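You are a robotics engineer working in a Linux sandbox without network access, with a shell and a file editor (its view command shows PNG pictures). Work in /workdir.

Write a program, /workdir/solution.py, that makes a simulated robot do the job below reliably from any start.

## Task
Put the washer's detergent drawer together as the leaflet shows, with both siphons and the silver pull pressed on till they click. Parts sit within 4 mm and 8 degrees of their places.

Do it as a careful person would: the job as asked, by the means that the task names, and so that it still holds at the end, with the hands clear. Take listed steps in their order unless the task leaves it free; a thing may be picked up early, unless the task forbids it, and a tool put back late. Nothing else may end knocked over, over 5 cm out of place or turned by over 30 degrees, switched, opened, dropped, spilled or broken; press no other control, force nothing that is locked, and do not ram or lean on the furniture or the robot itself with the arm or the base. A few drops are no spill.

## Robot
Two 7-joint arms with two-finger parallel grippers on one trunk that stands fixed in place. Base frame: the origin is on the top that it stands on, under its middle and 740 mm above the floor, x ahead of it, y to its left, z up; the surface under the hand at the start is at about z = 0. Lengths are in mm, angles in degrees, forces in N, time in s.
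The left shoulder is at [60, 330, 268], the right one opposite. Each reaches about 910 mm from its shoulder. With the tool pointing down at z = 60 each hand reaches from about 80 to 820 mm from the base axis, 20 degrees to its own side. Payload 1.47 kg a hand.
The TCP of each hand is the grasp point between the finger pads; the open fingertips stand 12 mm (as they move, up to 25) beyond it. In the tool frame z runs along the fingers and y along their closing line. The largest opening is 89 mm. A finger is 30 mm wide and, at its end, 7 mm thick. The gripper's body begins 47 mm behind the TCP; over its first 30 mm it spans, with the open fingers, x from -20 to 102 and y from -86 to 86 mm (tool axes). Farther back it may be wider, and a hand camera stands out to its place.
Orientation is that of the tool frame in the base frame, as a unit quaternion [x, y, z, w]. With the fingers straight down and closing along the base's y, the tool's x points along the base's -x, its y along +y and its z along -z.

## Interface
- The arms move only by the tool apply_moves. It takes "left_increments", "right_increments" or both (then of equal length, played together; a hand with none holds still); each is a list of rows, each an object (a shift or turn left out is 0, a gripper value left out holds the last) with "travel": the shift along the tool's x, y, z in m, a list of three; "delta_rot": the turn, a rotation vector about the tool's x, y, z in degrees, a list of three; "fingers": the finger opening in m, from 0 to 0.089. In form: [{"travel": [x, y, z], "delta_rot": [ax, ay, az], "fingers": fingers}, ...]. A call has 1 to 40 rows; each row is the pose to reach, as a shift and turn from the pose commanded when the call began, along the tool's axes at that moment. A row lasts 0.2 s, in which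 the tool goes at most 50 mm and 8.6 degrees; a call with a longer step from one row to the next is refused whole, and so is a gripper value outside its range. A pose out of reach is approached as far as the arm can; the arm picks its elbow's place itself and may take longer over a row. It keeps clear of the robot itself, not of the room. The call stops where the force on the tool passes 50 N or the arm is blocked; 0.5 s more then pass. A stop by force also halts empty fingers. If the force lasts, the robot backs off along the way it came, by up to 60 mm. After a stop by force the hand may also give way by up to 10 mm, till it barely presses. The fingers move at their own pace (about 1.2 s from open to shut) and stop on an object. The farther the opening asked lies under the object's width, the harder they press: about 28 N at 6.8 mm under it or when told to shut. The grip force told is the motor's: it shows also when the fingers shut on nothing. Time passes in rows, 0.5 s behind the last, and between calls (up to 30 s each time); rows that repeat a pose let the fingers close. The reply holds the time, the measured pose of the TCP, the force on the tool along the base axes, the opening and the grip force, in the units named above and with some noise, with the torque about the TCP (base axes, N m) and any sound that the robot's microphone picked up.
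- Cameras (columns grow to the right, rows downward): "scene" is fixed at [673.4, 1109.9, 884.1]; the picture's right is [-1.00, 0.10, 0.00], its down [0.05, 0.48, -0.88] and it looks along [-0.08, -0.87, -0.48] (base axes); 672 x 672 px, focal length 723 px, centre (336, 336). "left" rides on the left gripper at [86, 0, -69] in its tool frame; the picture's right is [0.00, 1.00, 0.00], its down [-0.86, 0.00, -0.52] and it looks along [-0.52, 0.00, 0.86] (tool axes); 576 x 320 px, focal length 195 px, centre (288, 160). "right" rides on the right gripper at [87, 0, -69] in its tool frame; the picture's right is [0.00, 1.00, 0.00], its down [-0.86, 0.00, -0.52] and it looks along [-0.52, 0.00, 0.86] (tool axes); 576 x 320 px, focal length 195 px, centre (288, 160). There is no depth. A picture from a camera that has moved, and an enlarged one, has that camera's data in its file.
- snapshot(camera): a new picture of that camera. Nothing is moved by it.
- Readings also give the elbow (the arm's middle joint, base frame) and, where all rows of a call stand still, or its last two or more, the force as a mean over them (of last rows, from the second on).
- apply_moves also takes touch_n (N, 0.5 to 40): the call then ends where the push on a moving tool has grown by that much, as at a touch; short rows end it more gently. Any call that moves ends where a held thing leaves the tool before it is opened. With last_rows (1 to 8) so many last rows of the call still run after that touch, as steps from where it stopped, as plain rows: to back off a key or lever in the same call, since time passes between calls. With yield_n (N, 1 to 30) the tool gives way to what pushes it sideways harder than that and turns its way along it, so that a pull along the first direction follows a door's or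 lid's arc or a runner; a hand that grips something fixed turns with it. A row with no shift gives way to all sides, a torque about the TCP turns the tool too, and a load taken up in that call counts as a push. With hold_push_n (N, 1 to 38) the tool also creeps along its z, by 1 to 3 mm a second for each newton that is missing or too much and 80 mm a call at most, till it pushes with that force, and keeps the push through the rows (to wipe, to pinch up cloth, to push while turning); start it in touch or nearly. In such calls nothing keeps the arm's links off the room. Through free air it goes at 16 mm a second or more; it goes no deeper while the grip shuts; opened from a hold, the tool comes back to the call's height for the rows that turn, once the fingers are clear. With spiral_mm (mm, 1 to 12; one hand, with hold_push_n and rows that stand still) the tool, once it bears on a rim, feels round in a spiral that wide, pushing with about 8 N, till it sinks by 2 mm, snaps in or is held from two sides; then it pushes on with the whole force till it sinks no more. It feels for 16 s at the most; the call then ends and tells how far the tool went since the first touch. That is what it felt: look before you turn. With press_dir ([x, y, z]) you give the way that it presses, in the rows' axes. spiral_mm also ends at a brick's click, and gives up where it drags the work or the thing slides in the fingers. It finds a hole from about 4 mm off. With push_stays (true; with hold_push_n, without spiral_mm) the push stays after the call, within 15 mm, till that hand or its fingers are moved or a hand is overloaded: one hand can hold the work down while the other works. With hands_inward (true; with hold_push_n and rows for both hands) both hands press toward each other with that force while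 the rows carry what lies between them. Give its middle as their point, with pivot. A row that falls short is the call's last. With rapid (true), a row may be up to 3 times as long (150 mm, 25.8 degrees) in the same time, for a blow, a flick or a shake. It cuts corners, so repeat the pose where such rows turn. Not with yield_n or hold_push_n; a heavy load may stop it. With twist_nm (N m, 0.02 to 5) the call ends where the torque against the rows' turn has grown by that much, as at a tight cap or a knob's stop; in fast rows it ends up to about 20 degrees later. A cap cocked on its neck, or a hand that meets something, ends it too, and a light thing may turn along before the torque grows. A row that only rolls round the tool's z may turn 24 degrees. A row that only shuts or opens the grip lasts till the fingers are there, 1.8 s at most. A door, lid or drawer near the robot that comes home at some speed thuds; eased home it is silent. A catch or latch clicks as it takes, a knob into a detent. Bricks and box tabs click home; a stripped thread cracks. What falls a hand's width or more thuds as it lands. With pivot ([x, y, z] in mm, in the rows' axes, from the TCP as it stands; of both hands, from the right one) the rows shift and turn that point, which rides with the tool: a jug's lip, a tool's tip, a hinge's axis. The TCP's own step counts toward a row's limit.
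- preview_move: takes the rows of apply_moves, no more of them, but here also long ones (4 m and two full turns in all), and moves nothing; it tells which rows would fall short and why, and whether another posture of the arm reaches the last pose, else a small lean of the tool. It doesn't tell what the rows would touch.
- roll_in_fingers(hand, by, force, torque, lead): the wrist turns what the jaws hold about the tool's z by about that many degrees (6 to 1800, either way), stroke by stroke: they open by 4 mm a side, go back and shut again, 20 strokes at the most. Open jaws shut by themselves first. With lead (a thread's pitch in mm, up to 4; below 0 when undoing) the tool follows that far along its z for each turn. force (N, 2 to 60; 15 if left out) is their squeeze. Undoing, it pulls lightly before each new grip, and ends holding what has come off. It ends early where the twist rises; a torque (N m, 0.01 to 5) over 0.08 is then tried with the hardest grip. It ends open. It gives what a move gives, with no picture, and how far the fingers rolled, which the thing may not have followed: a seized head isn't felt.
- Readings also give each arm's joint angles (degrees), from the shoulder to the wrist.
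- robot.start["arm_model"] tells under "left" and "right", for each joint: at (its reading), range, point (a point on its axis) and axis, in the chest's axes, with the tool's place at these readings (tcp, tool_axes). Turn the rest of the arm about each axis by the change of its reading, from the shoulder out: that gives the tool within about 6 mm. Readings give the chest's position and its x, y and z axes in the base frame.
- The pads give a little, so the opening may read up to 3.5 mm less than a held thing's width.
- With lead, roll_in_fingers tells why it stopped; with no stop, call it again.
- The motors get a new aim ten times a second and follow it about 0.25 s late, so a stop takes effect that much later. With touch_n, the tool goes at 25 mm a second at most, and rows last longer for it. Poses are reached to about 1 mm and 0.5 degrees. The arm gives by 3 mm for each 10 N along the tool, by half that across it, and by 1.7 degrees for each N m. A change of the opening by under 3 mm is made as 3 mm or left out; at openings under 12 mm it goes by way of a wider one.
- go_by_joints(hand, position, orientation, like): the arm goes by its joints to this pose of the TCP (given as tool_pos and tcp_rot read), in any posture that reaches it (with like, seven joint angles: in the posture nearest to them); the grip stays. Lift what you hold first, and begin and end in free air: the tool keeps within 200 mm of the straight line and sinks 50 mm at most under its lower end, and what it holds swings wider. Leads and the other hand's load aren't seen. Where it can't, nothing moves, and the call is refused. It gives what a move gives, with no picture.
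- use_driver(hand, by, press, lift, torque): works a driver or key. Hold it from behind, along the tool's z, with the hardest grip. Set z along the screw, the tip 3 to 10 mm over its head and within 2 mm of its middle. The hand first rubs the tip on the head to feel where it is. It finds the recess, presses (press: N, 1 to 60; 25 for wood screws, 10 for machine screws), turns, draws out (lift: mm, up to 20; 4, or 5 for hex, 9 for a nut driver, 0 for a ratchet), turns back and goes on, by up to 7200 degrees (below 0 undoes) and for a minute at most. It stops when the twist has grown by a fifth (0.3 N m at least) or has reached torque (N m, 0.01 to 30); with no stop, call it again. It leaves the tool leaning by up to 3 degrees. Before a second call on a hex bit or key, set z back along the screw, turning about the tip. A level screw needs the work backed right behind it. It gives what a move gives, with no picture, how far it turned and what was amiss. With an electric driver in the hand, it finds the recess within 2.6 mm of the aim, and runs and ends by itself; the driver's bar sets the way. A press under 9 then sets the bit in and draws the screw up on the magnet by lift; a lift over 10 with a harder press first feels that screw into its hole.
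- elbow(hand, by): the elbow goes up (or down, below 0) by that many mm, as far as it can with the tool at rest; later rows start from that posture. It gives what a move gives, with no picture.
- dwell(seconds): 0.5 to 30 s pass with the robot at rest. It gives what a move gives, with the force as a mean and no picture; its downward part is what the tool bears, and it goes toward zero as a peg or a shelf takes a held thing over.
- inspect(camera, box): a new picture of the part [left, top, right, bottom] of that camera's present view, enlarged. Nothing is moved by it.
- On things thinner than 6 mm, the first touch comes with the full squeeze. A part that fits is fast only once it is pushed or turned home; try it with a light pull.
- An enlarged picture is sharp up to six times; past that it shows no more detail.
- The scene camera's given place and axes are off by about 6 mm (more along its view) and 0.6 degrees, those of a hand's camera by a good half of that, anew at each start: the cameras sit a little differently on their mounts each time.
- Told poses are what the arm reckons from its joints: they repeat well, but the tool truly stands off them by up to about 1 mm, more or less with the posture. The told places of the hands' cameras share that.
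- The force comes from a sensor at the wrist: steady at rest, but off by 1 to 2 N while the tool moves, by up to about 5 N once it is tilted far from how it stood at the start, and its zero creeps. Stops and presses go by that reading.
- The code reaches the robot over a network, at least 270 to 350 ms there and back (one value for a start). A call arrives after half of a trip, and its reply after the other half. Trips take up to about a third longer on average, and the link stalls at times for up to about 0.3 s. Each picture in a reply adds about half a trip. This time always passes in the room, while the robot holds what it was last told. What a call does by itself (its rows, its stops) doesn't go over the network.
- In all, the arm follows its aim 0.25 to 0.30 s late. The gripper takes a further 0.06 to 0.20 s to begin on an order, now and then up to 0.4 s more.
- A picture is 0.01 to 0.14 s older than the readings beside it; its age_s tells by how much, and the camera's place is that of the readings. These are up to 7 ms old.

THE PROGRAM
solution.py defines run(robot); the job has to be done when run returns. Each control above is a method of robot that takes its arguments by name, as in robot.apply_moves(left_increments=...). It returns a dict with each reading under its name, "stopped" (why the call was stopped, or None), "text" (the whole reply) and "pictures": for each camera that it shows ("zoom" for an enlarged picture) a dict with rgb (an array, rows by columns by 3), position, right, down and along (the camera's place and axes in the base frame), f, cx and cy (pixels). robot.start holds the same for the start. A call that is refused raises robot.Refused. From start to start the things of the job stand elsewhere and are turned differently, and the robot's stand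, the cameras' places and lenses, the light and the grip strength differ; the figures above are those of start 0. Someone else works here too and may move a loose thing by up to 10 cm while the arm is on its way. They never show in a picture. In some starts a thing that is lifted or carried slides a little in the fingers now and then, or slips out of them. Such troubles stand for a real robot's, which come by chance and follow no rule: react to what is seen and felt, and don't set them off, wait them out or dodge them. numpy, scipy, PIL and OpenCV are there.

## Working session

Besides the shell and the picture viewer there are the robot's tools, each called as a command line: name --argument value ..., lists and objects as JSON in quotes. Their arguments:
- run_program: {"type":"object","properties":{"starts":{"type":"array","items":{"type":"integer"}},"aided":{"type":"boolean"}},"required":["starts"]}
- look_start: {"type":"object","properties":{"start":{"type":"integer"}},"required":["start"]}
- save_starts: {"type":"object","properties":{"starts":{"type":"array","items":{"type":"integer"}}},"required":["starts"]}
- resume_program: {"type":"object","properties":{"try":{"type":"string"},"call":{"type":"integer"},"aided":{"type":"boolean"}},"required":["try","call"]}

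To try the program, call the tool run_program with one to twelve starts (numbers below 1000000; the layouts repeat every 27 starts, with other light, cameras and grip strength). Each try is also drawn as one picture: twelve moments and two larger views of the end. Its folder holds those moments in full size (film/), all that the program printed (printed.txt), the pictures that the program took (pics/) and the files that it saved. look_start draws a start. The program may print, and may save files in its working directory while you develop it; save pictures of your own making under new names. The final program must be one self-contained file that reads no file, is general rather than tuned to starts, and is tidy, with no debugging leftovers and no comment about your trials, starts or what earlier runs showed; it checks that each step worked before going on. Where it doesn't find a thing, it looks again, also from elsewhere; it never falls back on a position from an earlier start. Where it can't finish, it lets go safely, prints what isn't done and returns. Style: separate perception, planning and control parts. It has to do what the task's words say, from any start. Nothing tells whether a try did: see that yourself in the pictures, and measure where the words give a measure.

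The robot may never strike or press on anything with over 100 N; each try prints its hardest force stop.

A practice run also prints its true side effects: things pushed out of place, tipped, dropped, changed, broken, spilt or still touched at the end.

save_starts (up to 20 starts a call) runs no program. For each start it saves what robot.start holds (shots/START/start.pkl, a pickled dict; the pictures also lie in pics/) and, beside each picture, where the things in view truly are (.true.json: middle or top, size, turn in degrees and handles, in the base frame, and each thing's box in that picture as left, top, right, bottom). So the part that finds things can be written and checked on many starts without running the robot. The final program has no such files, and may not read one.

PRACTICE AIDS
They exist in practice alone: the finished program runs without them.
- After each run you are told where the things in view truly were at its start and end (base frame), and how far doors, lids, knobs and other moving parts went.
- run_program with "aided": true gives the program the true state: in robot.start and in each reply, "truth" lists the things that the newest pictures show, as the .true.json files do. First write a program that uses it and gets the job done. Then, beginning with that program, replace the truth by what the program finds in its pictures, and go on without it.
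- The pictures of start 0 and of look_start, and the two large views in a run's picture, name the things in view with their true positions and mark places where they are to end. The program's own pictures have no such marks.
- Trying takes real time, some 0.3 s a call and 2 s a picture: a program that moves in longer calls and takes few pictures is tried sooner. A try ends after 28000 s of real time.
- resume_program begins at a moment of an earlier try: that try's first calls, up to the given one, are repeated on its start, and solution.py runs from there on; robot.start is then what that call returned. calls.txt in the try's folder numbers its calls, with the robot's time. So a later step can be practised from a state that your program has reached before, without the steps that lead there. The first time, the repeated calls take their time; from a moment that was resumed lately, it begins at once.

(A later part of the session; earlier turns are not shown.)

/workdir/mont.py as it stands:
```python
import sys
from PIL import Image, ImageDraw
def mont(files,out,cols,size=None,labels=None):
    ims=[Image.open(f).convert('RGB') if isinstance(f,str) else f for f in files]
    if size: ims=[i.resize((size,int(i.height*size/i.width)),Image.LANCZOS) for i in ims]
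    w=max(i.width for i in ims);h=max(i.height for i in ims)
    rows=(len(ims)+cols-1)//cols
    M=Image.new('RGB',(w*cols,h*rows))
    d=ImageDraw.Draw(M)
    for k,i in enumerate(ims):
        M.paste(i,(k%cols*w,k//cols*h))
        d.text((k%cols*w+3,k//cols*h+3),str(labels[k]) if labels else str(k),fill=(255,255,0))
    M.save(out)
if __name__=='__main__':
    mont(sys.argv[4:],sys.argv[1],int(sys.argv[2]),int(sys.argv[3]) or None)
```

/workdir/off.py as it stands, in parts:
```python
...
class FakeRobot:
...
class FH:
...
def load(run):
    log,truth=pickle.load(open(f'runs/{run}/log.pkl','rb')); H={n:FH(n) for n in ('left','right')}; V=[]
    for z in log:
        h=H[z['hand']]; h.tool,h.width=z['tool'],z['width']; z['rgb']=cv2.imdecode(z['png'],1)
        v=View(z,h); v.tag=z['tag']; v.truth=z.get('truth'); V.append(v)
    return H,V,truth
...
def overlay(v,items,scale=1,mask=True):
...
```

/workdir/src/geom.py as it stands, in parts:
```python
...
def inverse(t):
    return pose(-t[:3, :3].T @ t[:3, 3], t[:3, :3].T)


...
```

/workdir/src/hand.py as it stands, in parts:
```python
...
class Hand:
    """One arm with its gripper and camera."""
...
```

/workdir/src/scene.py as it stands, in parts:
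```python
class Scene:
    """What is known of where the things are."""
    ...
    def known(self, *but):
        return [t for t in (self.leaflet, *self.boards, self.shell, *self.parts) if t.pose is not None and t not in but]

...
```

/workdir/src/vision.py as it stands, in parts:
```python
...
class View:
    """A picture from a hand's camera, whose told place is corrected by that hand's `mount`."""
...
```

run_program --starts '[1,3]' --aided true

```text
start 1: the program ran to its end; ended at 386 s after 200 calls; force stops 1, the hardest at 50 N; side effects: dd blue is still touched; picture: runs/014_start1/film.png
truly, at the start (base frame, mm): detergent drawer shell middle [542.0, 7.0, 20.0], turned 86.0 degrees; teal flap middle [604.0, -199.0, 35.0], turned 92.0 degrees; dark sieve middle [607.0, -299.0, 35.0], turned 92.0 degrees; orange flap middle [615.0, 195.0, 35.0], turned 90.0 degrees; gel cup middle [481.0, 216.0, 32.0], turned -180.0 degrees; slotted cover middle [455.0, 295.0, 27.0], turned 90.0 degrees; release catch middle [657.0, 159.0, 32.0], turned -53.0 degrees; drawer front panel middle [432.0, -255.0, 43.0], turned 92.0 degrees; blue siphon middle [671.0, 273.0, 14.0], turned -55.0 degrees; pink siphon middle [562.0, 166.0, 20.0], turned -49.0 degrees; silver drawer pull middle [507.0, -195.0, 19.0], turned -147.0 degrees; insert board middle [530.0, 245.0, 11.0], turned 90.0 degrees; detergent drawer leaflet middle [212.0, 45.0, 133.0], turned 85.0 degrees; panel board middle [531.0, -252.0, 11.0], turned 92.0 degrees
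truly, at the end (base frame, mm): detergent drawer shell middle [541.0, 8.0, 20.0], turned 87.0 degrees; teal flap middle [604.0, -199.0, 35.0], turned 92.0 degrees; dark sieve middle [607.0, -299.0, 35.0], turned 92.0 degrees; orange flap middle [615.0, 195.0, 35.0], turned 90.0 degrees; gel cup middle [481.0, 216.0, 32.0], turned -180.0 degrees; slotted cover middle [455.0, 295.0, 27.0], turned 90.0 degrees; release catch middle [657.0, 159.0, 32.0], turned -53.0 degrees; drawer front panel middle [432.0, -255.0, 43.0], turned 92.0 degrees; blue siphon middle [671.0, 273.0, 352.0], turned -54.0 degrees; pink siphon middle [489.0, 72.0, 32.0], turned 46.0 degrees; silver drawer pull middle [507.0, -195.0, 19.0], turned -147.0 degrees; insert board middle [530.0, 245.0, 11.0], turned 90.0 degrees
 -0.1] tilt 0/0 dyaw -0.1
[178 v87 353s] recheck shell 0.62 1654.50 |T d=[-3. -3.4 -0.5] tilt 0/0 dyaw -0.3
[178 v87 353s] recheck release catch 0.82 306.00 |T d=[-0.5 0.1 -0.1] tilt 1/0 dyaw 0.7
[178 v87 353s] recheck orange flap 0.74 262.50 |T d=[-0.2 -0.4 -0.6] tilt 0/0 dyaw -0.2
[178 v87 353s] recheck teal flap 0.69 193.00 |T d=[ 0.4 -0.7 -0.3] tilt 1/0 dyaw 0.1
[178 v87 353s] recheck dark sieve 0.74 172.50 |T d=[ 0.2 -0.9 -1. ] tilt 1/0 dyaw -0.2
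[178 v87 353s] recheck slotted cover 0.73 210.50 |T d=[ -0.5 -0.3 -16.1] tilt 175/0 dyaw 0.2
[178 v87 353s] recheck gel cup 0.71 245.50 |T d=[-0.7 -0. 0.5] tilt 0/0 dyaw -0.1
[178 v87 353s] recheck front panel 0.76 232.50 |T d=[-0.2 -0.6 0.3] tilt 0/0 dyaw -0.2
[178 v87 353s] recheck silver pull 0.67 213.50 |T d=[-1. -0.4 -0.3] tilt 2/0 dyaw 0.9
[178 v87 353s] plan left to seat cost 8.3 grip 2.9 w21 pick tilt 37 camup False open 37 c1.7 | place tilt 38 open 37 drop 0 c2.2
[184 v88 368s] hover 0.80 [ 0.41 0.36 -0.35 -0.01 0.02 -0.14] |T d=[ 0.2 -0.2 0.3] tilt 74/75 dyaw -4.7
[184 v88 368s] settle [0.27 0.04 0.89] [ 0.25 0.04 -0.91 0.11 -0.11 -0.17]
[185 v88 372s] down [-0.15 0.54 0.52 -0.05 0.06 0.02]
[186 v88 374s] shut 20.80 [1. 0.1 0.8]
[188 v89 376s] held 0.80 20.80 [ -3.89 -0.07 -0.6 -0.04 -10.06 -0.04] |T d=[ 2.2 -0.7 3.5] tilt 84/75 dyaw 6.8
[190 v89 378s] refused it found no way there; nothing moved
[192 v89 380s] refused it found no way there; nothing moved
[194 v89 382s] refused it found no way there; nothing moved
[196 v89 384s] refused it found no way there; nothing moved
blue siphon: the arm finds no way there
Stopped: the arm finds no way there.
[197 v89 384s] refused it found no way there; nothing moved
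[198 v89 384s] refused it found no way there; nothing moved
[199 v89 384s] refused it found no way there; nothing moved
[200 v89 384s] refused it found no way there; nothing moved
Traceback (most recent call last):
  File "solution.py", line 1757, in run
    try: _run(spy)
         ~~~~^^^^^
  File "solution.py", line 1690, in run
    job.arms.park(hand)
    ~~~~~~~~~~~~~^^^^^^
  File "solution.py", line 1357, in park
    self._travel(self.reach(hand), hand.arm.forward(hand.home)[0], hand.home, hand_skin(round(hand.width)))
    ~~~~~~~~~~~~^^^^^^^^^^^^^^^^^^^^^^^^^^^^^^^^^^^^^^^^^^^^^^^^^^^^^^^^^^^^^^^^^^^^^^^^^^^^^^^^^^^^^^^^^^^
  File "solution.py", line 1387, in _travel
    raise Setback("the arm finds no way there")
<run_path>.Setback: the arm finds no way there

[200 v89 384s] END real 466s

start 3: the program ran to its end; ended at 352 s after 186 calls; force stops 0; side effects: none; picture: runs/014_start3/film.png
truly, at the start (base frame, mm): detergent drawer shell middle [520.0, 23.0, 20.0], turned 78.0 degrees; teal flap middle [605.0, -170.0, 35.0], turned 90.0 degrees; dark sieve middle [605.0, -270.0, 35.0], turned 90.0 degrees; orange flap middle [605.0, 243.0, 35.0], turned 94.0 degrees; gel cup middle [435.0, 231.0, 32.0], turned 94.0 degrees; slotted cover middle [438.0, 332.0, 27.0], turned 94.0 degrees; release catch middle [632.0, 250.0, 32.0], turned 108.0 degrees; drawer front panel middle [487.0, -194.0, 43.0], turned 92.0 degrees; blue siphon middle [556.0, 296.0, 18.0], turned -99.0 degrees; pink siphon middle [513.0, 307.0, 20.0], turned 114.0 degrees; silver drawer pull middle [557.0, -239.0, 19.0], turned 97.0 degrees; detergent drawer leaflet middle [209.0, -71.0, 133.0], turned 92.0 degrees; insert board middle [516.0, 287.0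, 11.0], turned 94.0 degrees; panel board middle [530.0, -220.0, 11.0], turned 90.0 degrees
truly, at the end (base frame, mm): detergent drawer shell middle [522.0, 22.0, 20.0], turned 78.0 degrees; teal flap middle [605.0, -170.0, 35.0], turned 90.0 degrees; dark sieve middle [605.0, -270.0, 35.0], turned 90.0 degrees; orange flap middle [605.0, 243.0, 35.0], turned 94.0 degrees; gel cup middle [435.0, 231.0, 32.0], turned 94.0 degrees; slotted cover middle [438.0, 332.0, 27.0], turned 94.0 degrees; release catch middle [632.0, 250.0, 32.0], turned 108.0 degrees; drawer front panel middle [487.0, -194.0, 43.0], turned 92.0 degrees; blue siphon middle [559.0, 295.0, 18.0], turned -20.0 degrees; pink siphon middle [481.0, 92.0, 32.0], turned 80.0 degrees; silver drawer pull middle [557.0, -239.0, 19.0], turned 97.0 degrees; insert board middle [516.0, 287.0, 11.0], turned 94.0 degrees
force: [-10.7, 5.5, 38.4] left_mean force: [-8.8, 4.56, 31.92] left_wrist_torque: [0.03, 0.42, -0.03] left_width: 0.0 left_gripper_force: 21.5 left_joint angles: [22.0, 15.2, 7.7, 124.6, -3.1, 39.6, -121.8] left_elbow: [175.0, 275.8, 536.9] right_tool_pos: [319.8, -480.3, 359.9] right_tcp_rot: [0.843, -0.538, -0.001, 0.001] right_wrist_force: [-0.2, -0.2, 0.1] right_mean force: [-0.27, -0.1, 0.03] right_wrist_torque: [0.02, -0.03, -0.01] right_width: 14.0 right_gripper_force: 0.0 right_joint angles: [-27.4, -34.1, -1.8, 125.9, -1.1, 88.2, 36.3] right_elbow: [-48.1, -276.0, 540.0] left joints allow a turn about the tool's z of: [90.0, -340.0] chest position: [0.0, 0.1, 268.2] chest axes: [[1.0, 0.0, 0.0006], [0.0, 1.0, 0.0001], [-0.0006, -0.0001, 1.0]] heard: snap
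[165 v80 316s] check 0.86 2.70 0.84 8.38 |T d=[-0.8 0.3 0.4] tilt 1/0 dyaw -2.0
[165 v80 316s] CHECKPOINT blue siphon real 393s
[176 v86 328s] find blue siphon 25 0.82 [2.58 2.58 2.58 2.56] |T d=[-0.6 0.4 -1.2] tilt 87/87 dyaw -4.7
[177 v87 328s] recheck leaflet 0.80 238.00 |T d=[-0.4 0.2 0.1] tilt 0/0 dyaw -0.3
[177 v87 328s] recheck insert board 0.48 84.50 |T d=[ 12.1 -504.1 -0.2] tilt 0/0 dyaw -4.0
[177 v87 328s] recheck panel board 0.60 207.00 |T d=[-2. 0.5 -0.2] tilt 0/0 dyaw -0.2
[177 v87 328s] recheck shell 0.51 927.50 |T d=[-2.5 1.4 -0.9] tilt 0/0 dyaw 0.1
[177 v87 328s] recheck release catch 0.67 241.00 |T d=[-0.1 0. -0.9] tilt 0/0 dyaw 0.8
[177 v87 328s] recheck orange flap 0.61 300.50 |T d=[-0.5 -0.6 0.5] tilt 2/0 dyaw 3.2
[177 v87 328s] recheck teal flap 0.69 98.50 |T d=[ 0.1 -0.8 -0.9] tilt 1/0 dyaw -0.1
[177 v87 328s] recheck dark sieve 0.67 88.00 |T d=[ 0.2 -0.8 -4.9] tilt 0/0 dyaw -0.3
[177 v87 328s] recheck slotted cover 0.76 389.00 |T d=[-0.2 -0.1 -0.6] tilt 0/0 dyaw -0.2
[177 v87 328s] recheck gel cup 0.75 177.00 |T d=[-0. 0.5 0. ] tilt 177/0 dyaw 1.4
[177 v87 328s] recheck front panel 0.73 227.50 |T d=[-0.1 -0.2 -0.8] tilt 0/0 dyaw 0.5
[177 v87 328s] recheck silver pull 0.55 136.00 |T d=[-5.2 -0.9 -7.3] tilt 92/0 dyaw 0.0
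[177 v87 328s] plan left to seat cost 6.7 grip 2.0 w21 pick tilt 49 camup True open 37 c1.9 | place tilt 38 open 37 drop 0 c1.3
[183 v88 342s] hover 0.80 [ 0. -0.17 -0.3 0.28 -0.05 0.16] |T d=[-0.7 0.2 -1.4] tilt 87/87 dyaw -4.6
[183 v88 342s] settle [0.08 0.09 0.46] [-0.17 0.01 -0.35 0.32 -0.09 0.22]
[184 v88 346s] down [-0.47 -0.79 -6.06 -0.07 0.07 -0.29]
blue siphon: the fingers met something
Stopped: the fingers met something.
[186 v88 352s] END real 428s
```

```bash
cd /workdir; cat > show.sh <<'EOF'
#!/bin/bash
# show.sh run [grep -v pattern]
sed -E 's/time: [0-9.]+ left_tool_pos.*chest axes: \[\[[^]]*\], \[[^]]*\], \[[^]]*\]\]/<readings>/; s/\[stopped text time.*chest axes[^]]*\]//' runs/$1/printed.txt | grep -vE "${2:-recheck}" | cut -c1-${3:-230}
EOF
chmod +x show.sh; ./show.sh 014_start1; echo; ./show.sh 014_start3 | head -70
```

```text
[14 v5 30s] off posture [-52.8 -1.1 76.2 99.7 -4.5 66.9 24.9] [-59.22 -1.79 81.97 99.81 -3.32 66.79 24. ]
[17 v7 32s] find insert board 550 0.53 [1.96 1.88 1.66 1.62] |T d=[-7.5 -0.2 0. ] tilt 0/0 dyaw -0.1
[17 v7 32s] find panel board 550 0.41 [1.67 1.62 1.25 1.15] |T d=[-7.6 -2.8 0.1] tilt 0/0 dyaw -0.1
[17 v7 32s] find shell 550 0.46 [1.93 1.43 1.24 1.07] |T d=[-8.1 0.6 -0.1] tilt 0/0 dyaw 0.2
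[17 v7 32s] find leaflet 550 0.59 [1.73 1.22 1.22 1.17] |T d=[-8. 0.6 -0.6] tilt 0/0 dyaw -0.4
[29 v15 71s] calibrate right 4 0.76 [-1.88 -2.25 3.56 0.12 0.02 -0.13] |T d=[-0.9 -0.7 -0.1] tilt 0/0 dyaw 0.3
[49 v26 106s] calibrate left 4 0.78 [-1.59 -4.14 -4.12 0.25 0.18 -0.16] |T d=[-1. 0.2 -0.1] tilt 0/0 dyaw 0.2
[55 v29 116s] find pink siphon 550 0.69 [2.36 2.36 1.91 1.87] |T d=[ 0.1 -0.1 0. ] tilt 87/87 dyaw 3.6
[55 v29 116s] find blue siphon 550 0.63 [1.90 1.55 1.50 1.34] |T d=[-0.3 -0.8 1.1] tilt 73/75 dyaw -1.8
[55 v29 116s] find release catch 550 0.70 [2.41 2.41 1.81 1.81] |T d=[-0.5 0.1 -0.1] tilt 1/0 dyaw 0.7
[55 v29 116s] find orange flap 550 0.69 [2.09 2.08 1.35 1.33] |T d=[-0.2 -0.4 -0.6] tilt 0/0 dyaw -0.2
[55 v29 116s] find teal flap 550 0.71 [2.47 2.47 2.47 2.44] |T d=[ 0.4 -0.7 -0.3] tilt 1/0 dyaw 0.1
[55 v29 116s] find dark sieve 550 0.60 [1.80 1.79 1.21 1.08] |T d=[ 0.2 -0.9 -1. ] tilt 1/0 dyaw -0.2
[55 v29 116s] find slotted cover 550 0.66 [1.95 1.95 1.35 1.15] |T d=[ -0.5 -0.3 -16.1] tilt 175/0 dyaw 0.2
[55 v29 116s] find gel cup 550 0.66 [2.41 2.41 2.25 2.24] |T d=[-0.7 -0. 0.5] tilt 0/0 dyaw -0.1
[55 v29 116s] find front panel 550 0.36 [1.24 1.23 1.00 0.96] |T d=[410. 597.2 7.1] tilt 9/0 dyaw -40.1
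[55 v29 116s] find silver pull 550 0.59 [2.03 2.02 1.49 1.47] |T d=[-1. -0.4 -0.3] tilt 2/0 dyaw 0.9
[64 v35 157s] find front panel 25 0.32 [0.92 0.90 0.86 0.86] |T d=[428.5 628.5 45.6] tilt 14/0 dyaw -50.8
[64 v35 157s] find front panel 160 0.44 [1.35 1.00 0.96 0.82] |T d=[317.2 484.3 34. ] tilt 26/0 dyaw 174.1
[74 v41 171s] find front panel 25 0.33 [1.03 0.95 0.87 0.82] |T d=[348.7 543.2 19.6] tilt 116/0 dyaw -35.5
[78 v42 179s] off posture [ 2.9 -4.3 -12. 124.4 -1. 60.3 -8.7] [ -3.01 -4.41 -6.32 124.66 -0.62 60.22 -9. ]
[95 v50 212s] find front panel 550 0.65 [2.00 1.99 1.77 1.76] |T d=[-0.6 -0.1 0.1] tilt 0/0 dyaw -0.2
[105 v56 234s] find front panel 25 0.75 [2.28 2.28 2.28 2.28] |T d=[-0.2 -0.6 0.3] tilt 0/0 dyaw -0.2
[105 v56 234s] CHECKPOINT pink siphon real 301s
[110 v58 246s] off posture [ 50.5 0.5 -28.2 135.4 1.7 42.7 81.1] [ 56.66 0.48 -34.32 135.49 1.83 42.7 81. ]
[116 v62 251s] find pink siphon 25 0.88 [2.61 2.61 2.61 2.61] |T d=[ 0.4 0.2 -0.2] tilt 87/87 dyaw 4.8
[127 v69 265s] find panel board 130 0.76 [2.39 2.06 1.59 1.40] |T d=[-0.6 -0.4 -0.1] tilt 0/0 dyaw -0.1
[127 v69 265s] plan left to seat cost 11.8 grip 2.7 w25 pick tilt 34 camup True open 41 c2.3 | place tilt 53 open 41 drop 12 c3.7
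[132 v70 279s] hover 0.85 [-0.38 -0.51 -0.09 -0.03 0.05 -0.15] |T d=[-0. -0.2 -0.2] tilt 87/87 dyaw 4.7
[132 v70 279s] settle [0.46 0.96 0.18] [-0.45 -0.94 -0.17 0.1 0.11 -0.25]
[133 v70 281s] settle [0.07 0.5 0.02] [ 0.05 0.56 0.03 -0.37 -0.2 0.34]
[134 v70 284s] down [-0.55 -0.04 0.16 -0.01 0.08 -0.28]
[135 v70 286s] shut 24.80 [ 0.4 -0.6 0.9]
[137 v71 288s] held 0.84 24.80 [-0.23 -0.01 0.8 -0.09 0.33 0.12] |T d=[-0.3 -0. -0.7] tilt 87/86 dyaw 4.8
[142 v72 300s] held 0.77 24.80 [ 0.41 -0.11 0.49 -0.14 1.5 0.2 ] |T d=[-0.6 -1.2 -0.3] tilt 1/1 dyaw -4.8
[143 v73 300s] base 0.71 [-0.4 -0.77 0.41 -0.31 -0.02 0.05] |T d=[-1.4 -0.4 0.3] tilt 0/0 dyaw 0.3
[143 v73 300s] settle [0.91 0.46 6.1 ] [-0.35 0.87 -6.3 -1.51 0.67 0.09]
[144 v73 303s] settle [0.32 0.26 0.36] [ 0.05 -0.03 -0.2 0.27 0.34 -0.13]
[145 v73 305s] settle [0.14 0.04 0.51] [-0.15 0.17 0.4 -0.17 -0. 0.09]
[146 v74 305s] held 0.81 24.80 [-0.35 0.02 0.6 0.04 0.99 -0.04] |T d=[-0.4 -1.7 -0.5] tilt 1/2 dyaw -4.8
[147 v75 305s] base 0.77 [-1.64 -1.42 -0.72 -0.08 -0.18 0.43] |T d=[-3.1 -1.8 -0.4] tilt 0/0 dyaw 0.7
[147 v75 305s] settle [2.28 1.68 0.74] [-2.16 -0.45 -0.88 -1.18 0.18 0.53]
[148 v75 308s] settle [0.53 0.61 0.47] [ 0.24 -0.45 -0.38 -0.18 -0.34 -0.03]
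[149 v75 310s] settle [0.87 0.49 0.54] [-0.46 0.45 -0.48 0.03 0.46 -0.04]
[150 v75 312s] settle [0.21 0.12 0.81] [ 0.24 -0.15 0.82 0.31 0.03 -0.03]
[151 v76 312s] held 0.82 24.80 [-0.31 -0.13 0.43 0.01 0.58 0.01] |T d=[-1. -2.1 -0.7] tilt 0/4 dyaw -5.3
[152 v77 312s] base 0.77 [-0.94 -0.64 -0.06 -0.06 0.1 -0.04] |T d=[-4. -2.4 -0.5] tilt 0/0 dyaw 0.7
[152 v77 312s] aligned [ -0.44 -0.27 -29.33 -0.28 0.38 -0.06]
[153 v77 315s] lead 27.31 stopped in row 7 (left hand): the force on the tool changed by as much as was asked; the commanded pose now lies on the row's line, as far along as the tool got [1.6 0.3 0.2] [ 0.66 0.15 -27.31 -0.19 0.23
[154 v77 319s] STOPPED apply_moves stopped in row 2 (left hand): it sank and bears again, or is held from two sides; the commanded pose is now the measured one
[154 v77 319s] spiral 3.51 <readings> stopped in row 2 (left hand): it sank and bears again, or is held from two sides; the commanded pose is now the measured one [-0.36 -0.07 -3.51 -0.77 -0.38 0.13]
[162 v79 331s] check 0.26 1.60 0.53 7.47 |T d=[ 1.4 -4.1 -1.5] tilt 0/0 dyaw -4.3
[162 v79 331s] settle [0.2 0.08 5.98] [ 0.22 -0.01 -5.98 0.23 0.04 -0.02]
[163 v79 334s] settle [0.22 0.28 0.12] [-0.08 -0.21 0.12 -0.18 0.32 -0.02]
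[164 v79 337s] touch 2.68 [ 0.3 -0.9 -0.4] .0], [0.0, 1.0, 0.0], [0.0, 0.0, 1.0]] stopped in row 13 (left hand): the force on the tool changed by as much as was asked; the commanded pose now lies on the row's line, as far along as
[165 v79 339s] STOPPED apply_moves stopped in row 6 (left hand): the force on the tool passed its limit at 50 N (the readings are from after the stop); the commanded pose is now the measured one
[165 v79 339s] SOUND heard snap
[165 v79 339s] press 1.58 [-1.3 0.4 2. ]  <readings> heard: snap stops so far: 1, the hardest at 50 N stopped in row 6 (left hand): the force on the tool passed its limit at 50 N (the readings are from after the stop); the command
[167 v80 341s] check 0.82 3.66 0.43 6.16 |T d=[-1.2 -0.9 -1.8] tilt 1/0 dyaw -4.4
[167 v80 341s] CHECKPOINT blue siphon real 421s
[177 v86 353s] find blue siphon 25 0.85 [2.67 2.67 2.18 2.18] |T d=[-0.3 -0.6 0.6] tilt 74/75 dyaw -4.6
[178 v87 353s] plan left to seat cost 8.3 grip 2.9 w21 pick tilt 37 camup False open 37 c1.7 | place tilt 38 open 37 drop 0 c2.2
[184 v88 368s] hover 0.80 [ 0.41 0.36 -0.35 -0.01 0.02 -0.14] |T d=[ 0.2 -0.2 0.3] tilt 74/75 dyaw -4.7
[184 v88 368s] settle [0.27 0.04 0.89] [ 0.25 0.04 -0.91 0.11 -0.11 -0.17]
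[185 v88 372s] down [-0.15 0.54 0.52 -0.05 0.06 0.02]
[186 v88 374s] shut 20.80 [1. 0.1 0.8]
[188 v89 376s] held 0.80 20.80 [ -3.89 -0.07 -0.6 -0.04 -10.06 -0.04] |T d=[ 2.2 -0.7 3.5] tilt 84/75 dyaw 6.8
[190 v89 378s] refused it found no way there; nothing moved
[192 v89 380s] refused it found no way there; nothing moved
[194 v89 382s] refused it found no way there; nothing moved
[196 v89 384s] refused it found no way there; nothing moved
blue siphon: the arm finds no way there
Stopped: the arm finds no way there.
[197 v89 384s] refused it found no way there; nothing moved
[198 v89 384s] refused it found no way there; nothing moved
[199 v89 384s] refused it found no way there; nothing moved
[200 v89 384s] refused it found no way there; nothing moved
Traceback (most recent call last):
  File "solution.py", line 1757, in run
    try: _run(spy)
         ~~~~^^^^^
  File "solution.py", line 1690, in run
    job.arms.park(hand)
    ~~~~~~~~~~~~~^^^^^^
  File "solution.py", line 1357, in park
    self._travel(self.reach(hand), hand.arm.forward(hand.home)[0], hand.home, hand_skin(round(hand.width)))
    ~~~~~~~~~~~~^^^^^^^^^^^^^^^^^^^^^^^^^^^^^^^^^^^^^^^^^^^^^^^^^^^^^^^^^^^^^^^^^^^^^^^^^^^^^^^^^^^^^^^^^^^
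  File "solution.py", line 1387, in _travel
    raise Setback("the arm finds no way there")
<run_path>.Setback: the arm finds no way there

[200 v89 384s] END real 466s

[17 v7 32s] find insert board 550 0.43 [1.65 1.58 1.55 1.40] |T d=[ 12.1 -504.1 -0.2] tilt 0/0 dyaw -4.0
[17 v7 32s] find panel board 550 0.45 [1.76 1.45 1.36 1.31] |T d=[-2. 0.5 -0.2] tilt 0/0 dyaw -0.2
[17 v7 32s] find shell 550 0.39 [1.63 1.34 0.93 0.89] |T d=[-0.1 4.5 -0.3] tilt 0/0 dyaw 0.0
[17 v7 32s] find leaflet 550 0.61 [1.78 1.31 1.26 1.22] |T d=[-9.9 11.5 -0.7] tilt 0/0 dyaw -3.5
[29 v15 69s] calibrate right 4 0.70 [ 0.39 -1.68 -8.83 -0.41 -0.29 0.1 ] |T d=[ 0.5 -0.1 -0.8] tilt 0/0 dyaw 0.1
[34 v17 79s] off posture [ 31. 3.7 -0.4 125.6 -19.2 51.9 -77.2] [ 42.3 3.89 -11.76 125.48 -18.07 51.74 -78. ]
[41 v20 89s] off posture [ 30.7 3.6 -0.2 125.6 -19.2 52. -77.6] [ 39.47 3.59 -9.16 125.77 -18.4 51.66 -78. ]
[56 v29 115s] calibrate left 4 0.79 [ 0.61 2.43 0.59 0.13 0.46 -0.42] |T d=[ 0.2 0.7 -0.8] tilt 0/0 dyaw 0.1
[56 v29 115s] find pink siphon 550 0.39 [1.10 1.09 1.08 1.06] |T d=[-60.3 -79.7 -1.9] tilt 90/87 dyaw 7.5
[56 v29 115s] find blue siphon 550 0.77 [1.99 1.99 1.99 1.99] |T d=[ 1.1 2. -4. ] tilt 85/87 dyaw 0.5
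[56 v29 115s] find release catch 550 0.35 [1.21 1.19 1.13 1.12] |T d=[ 8.2 2.9 -1.3] tilt 165/0 dyaw -52.0
[56 v29 115s] find orange flap 550 0.57 [1.79 1.73 1.60 1.29] |T d=[-0.5 -0.6 0.5] tilt 2/0 dyaw 3.2
[56 v29 115s] find teal flap 550 0.70 [2.53 2.53 1.49 1.42] |T d=[ 0.1 -0.8 -0.9] tilt 1/0 dyaw -0.1
[56 v29 115s] find dark sieve 550 0.66 [1.92 1.85 1.85 1.23] |T d=[ 0.2 -0.8 -4.9] tilt 0/0 dyaw -0.3
[56 v29 115s] find slotted cover 550 0.72 [1.54 1.43 1.42 1.40] |T d=[ 11.3 -15. -1.3] tilt 176/0 dyaw -0.4
[56 v29 115s] find gel cup 550 0.74 [2.19 2.17 2.14 2.13] |T d=[-0. 0.5 0. ] tilt 177/0 dyaw 1.4
[56 v29 115s] find front panel 550 0.71 [2.44 2.44 2.25 2.24] |T d=[-0.1 -0.2 -0.8] tilt 0/0 dyaw 0.5
[56 v29 115s] find silver pull 550 0.63 [1.85 1.60 1.48 1.41] |T d=[-5.2 -0.9 -7.3] tilt 92/0 dyaw 0.0
[74 v36 177s] off posture [ 37.6 -6.6 2.1 131.4 0.6 55.5 99.4] [ 32.45 -6.54 7.19 131.23 1.04 55.61 99. ]
[77 v38 179s] find pink siphon 550 0.59 [1.34 1.32 1.31 1.27] |T d=[ 4.2 -6.1 -0.3] tilt 73/87 dyaw 1.3
[84 v42 187s] off posture [ 12.2 7.9 -10.1 127.4 2.1 44.8 61. ] [ 17.57 7.95 -15.49 127.69 3.13 44.42 60. ]
[86 v44 187s] find pink siphon 25 0.82 [2.48 2.47 1.99 1.85] |T d=[-0.2 0.7 -1.1] tilt 87/87 dyaw 0.3
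[95 v50 197s] find release catch 25 0.82 [2.53 2.52 1.63 1.63] |T d=[-0.1 0. -0.9] tilt 0/0 dyaw 0.8
[95 v50 197s] CHECKPOINT pink siphon real 252s
[104 v56 207s] find pink siphon 25 0.82 [2.47 2.47 2.46 2.46] |T d=[-0.2 0.7 -0.8] tilt 87/87 dyaw 0.1
[110 v59 223s] off posture [ 12.6 6.3 -1.3 63.8 0.2 109.5 101.4] [ 7.29 6.38 4.95 63.71 -0.61 109.59 102. ]
[116 v63 231s] find leaflet 130 0.60 [1.99 1.52 1.49 1.42] |T d=[-0.4 0.2 0.1] tilt 0/0 dyaw -0.3
[127 v69 247s] find slotted cover 25 0.82 [2.53 1.50 1.13 1.07] |T d=[-0.2 -0.1 -0.6] tilt 0/0 dyaw -0.2
[127 v69 247s] plan left to seat cost 11.3 grip 1.6 w25 pick tilt 35 camup False open 31 c2.6 | place tilt 52 open 41 drop 8 c4.0
[131 v70 257s] hover 0.81 [-0.59 0.56 -0.07 -0.26 -0.09 0.07] |T d=[-0.7 1.3 -0.7] tilt 87/87 dyaw 0.2
[131 v70 257s] settle [0.34 0.13 0.15] [-0.32 -0.01 0.22 -0.31 -0.01 0.13]
[132 v70 260s] down [ 0.18 0.39 -0.43 0.18 -0.33 0.08]
[133 v70 262s] shut 24.80 [ 0.6 0.5 -0.4]
[135 v71 264s] held 0.73 24.80 [-0.91 0.25 -0.44 0.15 -0.01 0.19] |T d=[-0.3 1.6 -0.5] tilt 87/87 dyaw 1.8
[140 v72 275s] held 0.68 24.80 [ 0.71 0.06 -0.04 0.07 0.15 0.08] |T d=[-0.4 0.3 -0.6] tilt 0/0 dyaw 6.1
[141 v73 275s] base 0.83 [-0.47 -0.38 -0.21 0.04 0.04 -0.01] |T d=[-0.2 0.3 -1. ] tilt 0/0 dyaw 0.1
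[141 v73 275s] settle [0.03 0.15 8.36] [-0.1 -0.09 -8.2 0.27 -0.11 -0.02]
[142 v73 278s] settle [0.35 0.19 0.2 ] [-0.2 0.01 -0.2 -0.23 0.16 -0.02]
[143 v73 280s] settle [0.26 0.01 0.32] [ 0.1 -0.29 -0.1 0.33 -0.19 0. ]
[144 v74 280s] held 0.75 24.40 [-0.18 0.16 -0.56 0.07 1.72 0.09] |T d=[-0.6 0.1 -0.5] tilt 2/1 dyaw 0.1
[145 v75 280s] base 0.84 [-0.07 0.17 0.14 0.02 -0.01 0.02] |T d=[-0.3 0.5 -0.8] tilt 0/0 dyaw 0.1
[145 v75 280s] settle [0.31 0.27 0.78] [-0.24 -1.43 0.35 2.01 -0.66 0.01]
[146 v75 282s] settle [0.14 0.59 0.23] [ 0.26 0.57 0.15 -0.06 0.14 -0.19]
[147 v75 284s] settle [0.33 0.12 0.05] [-0.24 0.07 -0.05 -0.1 0.1 0.29]
[148 v75 286s] settle [0.25 0.04 0.39] [-0.24 -0.23 -0.25 0.27 -0.06 -0.12]
[149 v76 286s] held 0.75 24.40 [ 0.11 0.22 -0.17 0.14 -0.78 0.18] |T d=[-0.5 -0.3 -0.2] tilt 1/1 dyaw -0.8
[150 v77 286s] base 0.82 [-0.16 -0.08 -0.02 0.02 -0. 0. ] |T d=[-0.5 0.4 -0.9] tilt 0/0 dyaw 0.1
[150 v77 286s] aligned [ -0.4 -0.49 -30.53 -0.38 0.4 -0.11]
[151 v77 291s] lead 21.40 None [-0.4 0.2 0.5] [ 0.33 -0.6 -21.4 -0.52 0.32 -0.16]
[152 v77 293s] in 7.36 None [-0.4 0.3 0.5] [-0.04 -0.22 -7.36 -0.31 0.28 -0.15]
[160 v79 305s] check 0.86 1.32 0.20 8.48 |T d=[-0.5 -0.5 -0.5] tilt 0/0 dyaw -1.9
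[160 v79 305s] settle [0.29 0.2 5.7 ] [-0.18 0.18 -5.7 0.06 0.25 0.3 ]
[161 v79 307s] settle [0.66 0.59 0.2 ] [ 0.62 0.38 -0.2 0.5 -0.12 -0.29]
[162 v79 311s] touch 2.70 [0.2 0.2 0.5] .0], [0.0, 1.0, 0.0], [0.0, 0.0, 1.0]] stopped in row 14 (left hand): the force on the tool changed by as much as was asked; the commanded pose now lies on the row's line, as far along as th
[163 v79 314s] SOUND heard snap
[163 v79 314s] press 1.40 [-10.7 5.5 38.4]  <readings> heard: snap
[165 v80 316s] check 0.86 2.70 0.84 8.38 |T d=[-0.8 0.3 0.4] tilt 1/0 dyaw -2.0
[165 v80 316s] CHECKPOINT blue siphon real 393s
[176 v86 328s] find blue siphon 25 0.82 [2.58 2.58 2.58 2.56] |T d=[-0.6 0.4 -1.2] tilt 87/87 dyaw -4.7
[177 v87 328s] plan left to seat cost 6.7 grip 2.0 w21 pick tilt 49 camup True open 37 c1.9 | place tilt 38 open 37 drop 0 c1.3
[183 v88 342s] hover 0.80 [ 0. -0.17 -0.3 0.28 -0.05 0.16] |T d=[-0.7 0.2 -1.4] tilt 87/87 dyaw -4.6
[183 v88 342s] settle [0.08 0.09 0.46] [-0.17 0.01 -0.35 0.32 -0.09 0.22]
[184 v88 346s] down [-0.47 -0.79 -6.06 -0.07 0.07 -0.29]
blue siphon: the fingers met something
Stopped: the fingers met something.
[186 v88 352s] END real 428s
```

```bash
cd /workdir; python - <<'EOF'
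p='off.py'; s=open(p).read()
s+='''
def log(*a): print(*a)
def truth(*a): return ''
def load2(run):
    """views of a dev run, each with its own frozen hand"""
    L,T=pickle.load(open(f'runs/{run}/log.pkl','rb')); V=[]
    for z in L:
        h=FH(z['hand']); h.tool,h.width,h.mount,h.white=z['tool'],z['width'],z['mount'],z['white']; z['rgb']=cv2.imdecode(z['png'],1)
        if z['rgb'] is None or z['rgb'].ndim<3: V.append(None); continue
        v=View(z,h); v.truth=z['truth']; v.poses=z['poses']; v.call=z['call']; V.append(v)
    return V
def scene_at(v):
    sc=Scene()
    for t in (sc.leaflet,*sc.boards,sc.shell,*sc.parts): t.pose=v.poses.get(t.name)
    return sc
def show(V,ids,cols=3,size=500,out='pics/m.png',only=None):
    ims=[]
    for i in ids:
        sc=scene_at(V[i]); ims.append(overlay(V[i],[(t.shape,t.pose) for t in sc.known() if only is None or any(o in t.name for o in only)],mask=False))
    mont(ims,out,cols,size,ids)
'''
open(p,'w').write(s)
EOF
export OMP_NUM_THREADS=1; python - <<'EOF'
exec(open('/workdir/off.py').read())
V=load2('014_start1'); show(V,[72,75,77,78,79,89],3,576,only=['siphon'])
R=FakeRobot(1); h=Hand(R,'left'); t=V[89].tool; print(t)
q=h.arm.inverse(t,4); print(q[(abs(q[:,2])<30)&(q[:,3]>12)][::3]); print(h.arm.limits)
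EOF
```

```text
[[ -0.76   0.3    0.57 647.8 ]
 [  0.24   0.95  -0.18 280.6 ]
 [ -0.6    0.    -0.8   83.2 ]
 [  0.     0.     0.     1.  ]]
[[ -23.78   26.87   25.55  130.39   -9.45   -9.91  168.  ]
 [ -24.07   26.89   27.73  130.56    0.57   -9.93  159.  ]
 [ -24.25   26.99   29.81  130.34   10.59   -9.91  150.  ]
 [  -8.6    25.85   21.26  119.45   82.04   -3.24   87.  ]
 [ -27.53   29.69   21.62  121.23  -72.44   -6.84 -135.  ]
 [ -24.67   28.67   19.05  123.39  -62.15   -8.37 -144.  ]
 [ -23.54   28.03   18.73  125.35  -52.28   -9.07 -153.  ]
 [ -23.16   27.57   19.49  127.05  -42.49   -9.46 -162.  ]
 [ -20.31   34.07   29.7   100.42  156.72  -14.14    3.  ]
 [ -19.29   33.96   26.83   99.61  165.64  -14.08   -6.  ]
 [ -16.54   33.36   18.21   99.48 -167.57  -14.07  -33.  ]
 [ -15.65   33.05   15.42  100.21 -158.65  -14.13  -42.  ]
 [ -14.74   32.69   12.7   101.3  -149.73  -14.23  -51.  ]
 [ -13.75   32.29   10.03  102.72 -140.8   -14.4   -60.  ]
 [ -12.59   31.84    7.33  104.44 -131.83  -14.67  -69.  ]
 [ -11.06   31.35    4.42  106.4  -122.75  -15.14  -78.  ]
 [  -8.67   30.84    0.76  108.56 -113.37  -16.04  -87.  ]
 [  -3.49   30.48   -5.87  110.87 -103.03  -18.26  -96.  ]]
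[[-175. -116. -175.   -3. -175.  -95. -175.]
 [ 175.  118.  175.  181.  175.  178.  175.]]
```

View /workdir/pics/m.png

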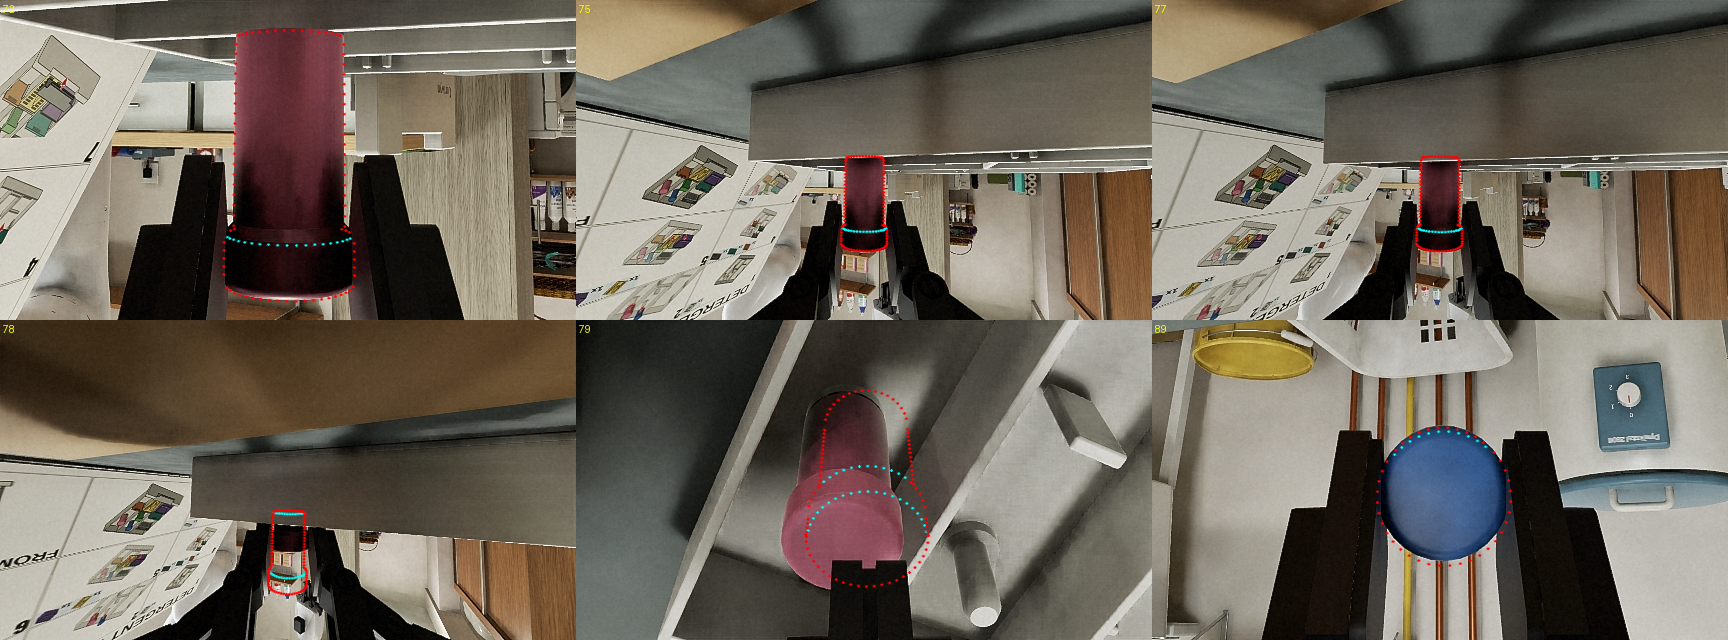

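```bash
cd /workdir; sed -n 186,192p runs/014_start1/calls.txt; cat > solution.py <<'EOF'
import numpy as np
def run(robot):
    s=robot.start; q=s['left_joint angles']; print(q, s['left_tool_pos'], s['text'][-400:])
    def tr(tag,**k):
        try: r=robot.go_by_joints(hand='left',**k); print(tag,'ok',r['left_joint angles']); return r
        except robot.Refused as e: print(tag,e)
    p=np.array(s['left_tool_pos'])
    tr('up',position=(p+[0,0,30]).tolist(),orientation=s['left_tcp_rot'],like=q)
    tr('home',position=[320,480,360],orientation=[0.843,0.538,0,0],like=[-27.77,-34.08,-1.52,125.87,-0.85,88.2,36.])
    for k in range(3):
        r=robot.apply_moves(left_increments=[{'delta_rot':[0,0,-np.sign(q[6])*a]} for a in (10,20)]); print(r['left_joint angles'])
        if tr('home',position=[320,480,360],orientation=[0.843,0.538,0,0],like=[-27.77,-34.08,-1.52,125.87,-0.85,88.2,36.]): break
EOF
```

```text
186 373.5 s apply_moves
187 375.5 s apply_moves
188 375.9 s inspect
189 378.4 s apply_moves
190 380.3 s apply_moves
191 382.1 s apply_moves
192 383.9 s apply_moves
```

resume_program --try "014_start1" --call 189

```text
start 1: the program ran to its end; ended at 385 s after 8 calls; force stops 1, the hardest at 50 N; side effects: dd blue is still touched; picture: runs/015_start1/film.png
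truly, at the start (base frame, mm): detergent drawer shell middle [542.0, 7.0, 20.0], turned 86.0 degrees; teal flap middle [604.0, -199.0, 35.0], turned 92.0 degrees; dark sieve middle [607.0, -299.0, 35.0], turned 92.0 degrees; orange flap middle [615.0, 195.0, 35.0], turned 90.0 degrees; gel cup middle [481.0, 216.0, 32.0], turned -180.0 degrees; slotted cover middle [455.0, 295.0, 27.0], turned 90.0 degrees; release catch middle [657.0, 159.0, 32.0], turned -53.0 degrees; drawer front panel middle [432.0, -255.0, 43.0], turned 92.0 degrees; blue siphon middle [671.0, 273.0, 14.0], turned -55.0 degrees; pink siphon middle [562.0, 166.0, 20.0], turned -49.0 degrees; silver drawer pull middle [507.0, -195.0, 19.0], turned -147.0 degrees; insert board middle [530.0, 245.0, 11.0], turned 90.0 degrees; detergent drawer leaflet middle [212.0, 45.0, 133.0], turned 85.0 degrees; panel board middle [531.0, -252.0, 11.0], turned 92.0 degrees
truly, at the end (base frame, mm): detergent drawer shell middle [541.0, 8.0, 20.0], turned 87.0 degrees; teal flap middle [604.0, -199.0, 35.0], turned 92.0 degrees; dark sieve middle [607.0, -299.0, 35.0], turned 92.0 degrees; orange flap middle [615.0, 195.0, 35.0], turned 90.0 degrees; gel cup middle [481.0, 216.0, 32.0], turned -180.0 degrees; slotted cover middle [455.0, 295.0, 27.0], turned 90.0 degrees; release catch middle [657.0, 159.0, 32.0], turned -53.0 degrees; drawer front panel middle [432.0, -255.0, 43.0], turned 92.0 degrees; blue siphon middle [668.0, 270.0, 209.0], turned -121.0 degrees; pink siphon middle [489.0, 72.0, 32.0], turned 46.0 degrees; silver drawer pull middle [507.0, -195.0, 19.0], turned -147.0 degrees; insert board middle [530.0, 245.0, 11.0], turned 90.0 degrees
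[41.4, 37.3, -65.0, 98.9, -105.8, -49.6, -71.8] [647.9, 279.9, 204.8] [0.3, -0.1, 0.5]
right_wrist_torque: [0.03, 0.05, 0.0]
right_width: 13.5
right_gripper_force: 0.0
right_joint angles: [-27.5, -34.1, -1.8, 125.8, -0.9, 88.1, 36.1]
right_elbow: [-47.8, -275.9, 540.1]
left joints allow a turn about the tool's z of: [150.0, -250.0]
chest position: [-0.1, -0.0, 267.9]
chest axes: [[1.0, 0.0, 0.0], [0.0, 1.0, 0.0], [0.0, 0.0, 1.0]]
stops so far: 1, the hardest at 50 N
up ok [42.3, 36.7, -67.6, 94.7, -109.6, -52.8, -66.5]
home it found no way there; nothing moved
[40.6, 34.9, -64.3, 94.2, -112.4, -51.0, -85.5]
home it found no way there; nothing moved
[38.8, 33.0, -60.8, 94.0, -115.2, -49.1, -103.8]
home it found no way there; nothing moved
[36.8, 31.2, -57.2, 93.8, -118.4, -47.1, -122.1]
home it found no way there; nothing moved
```

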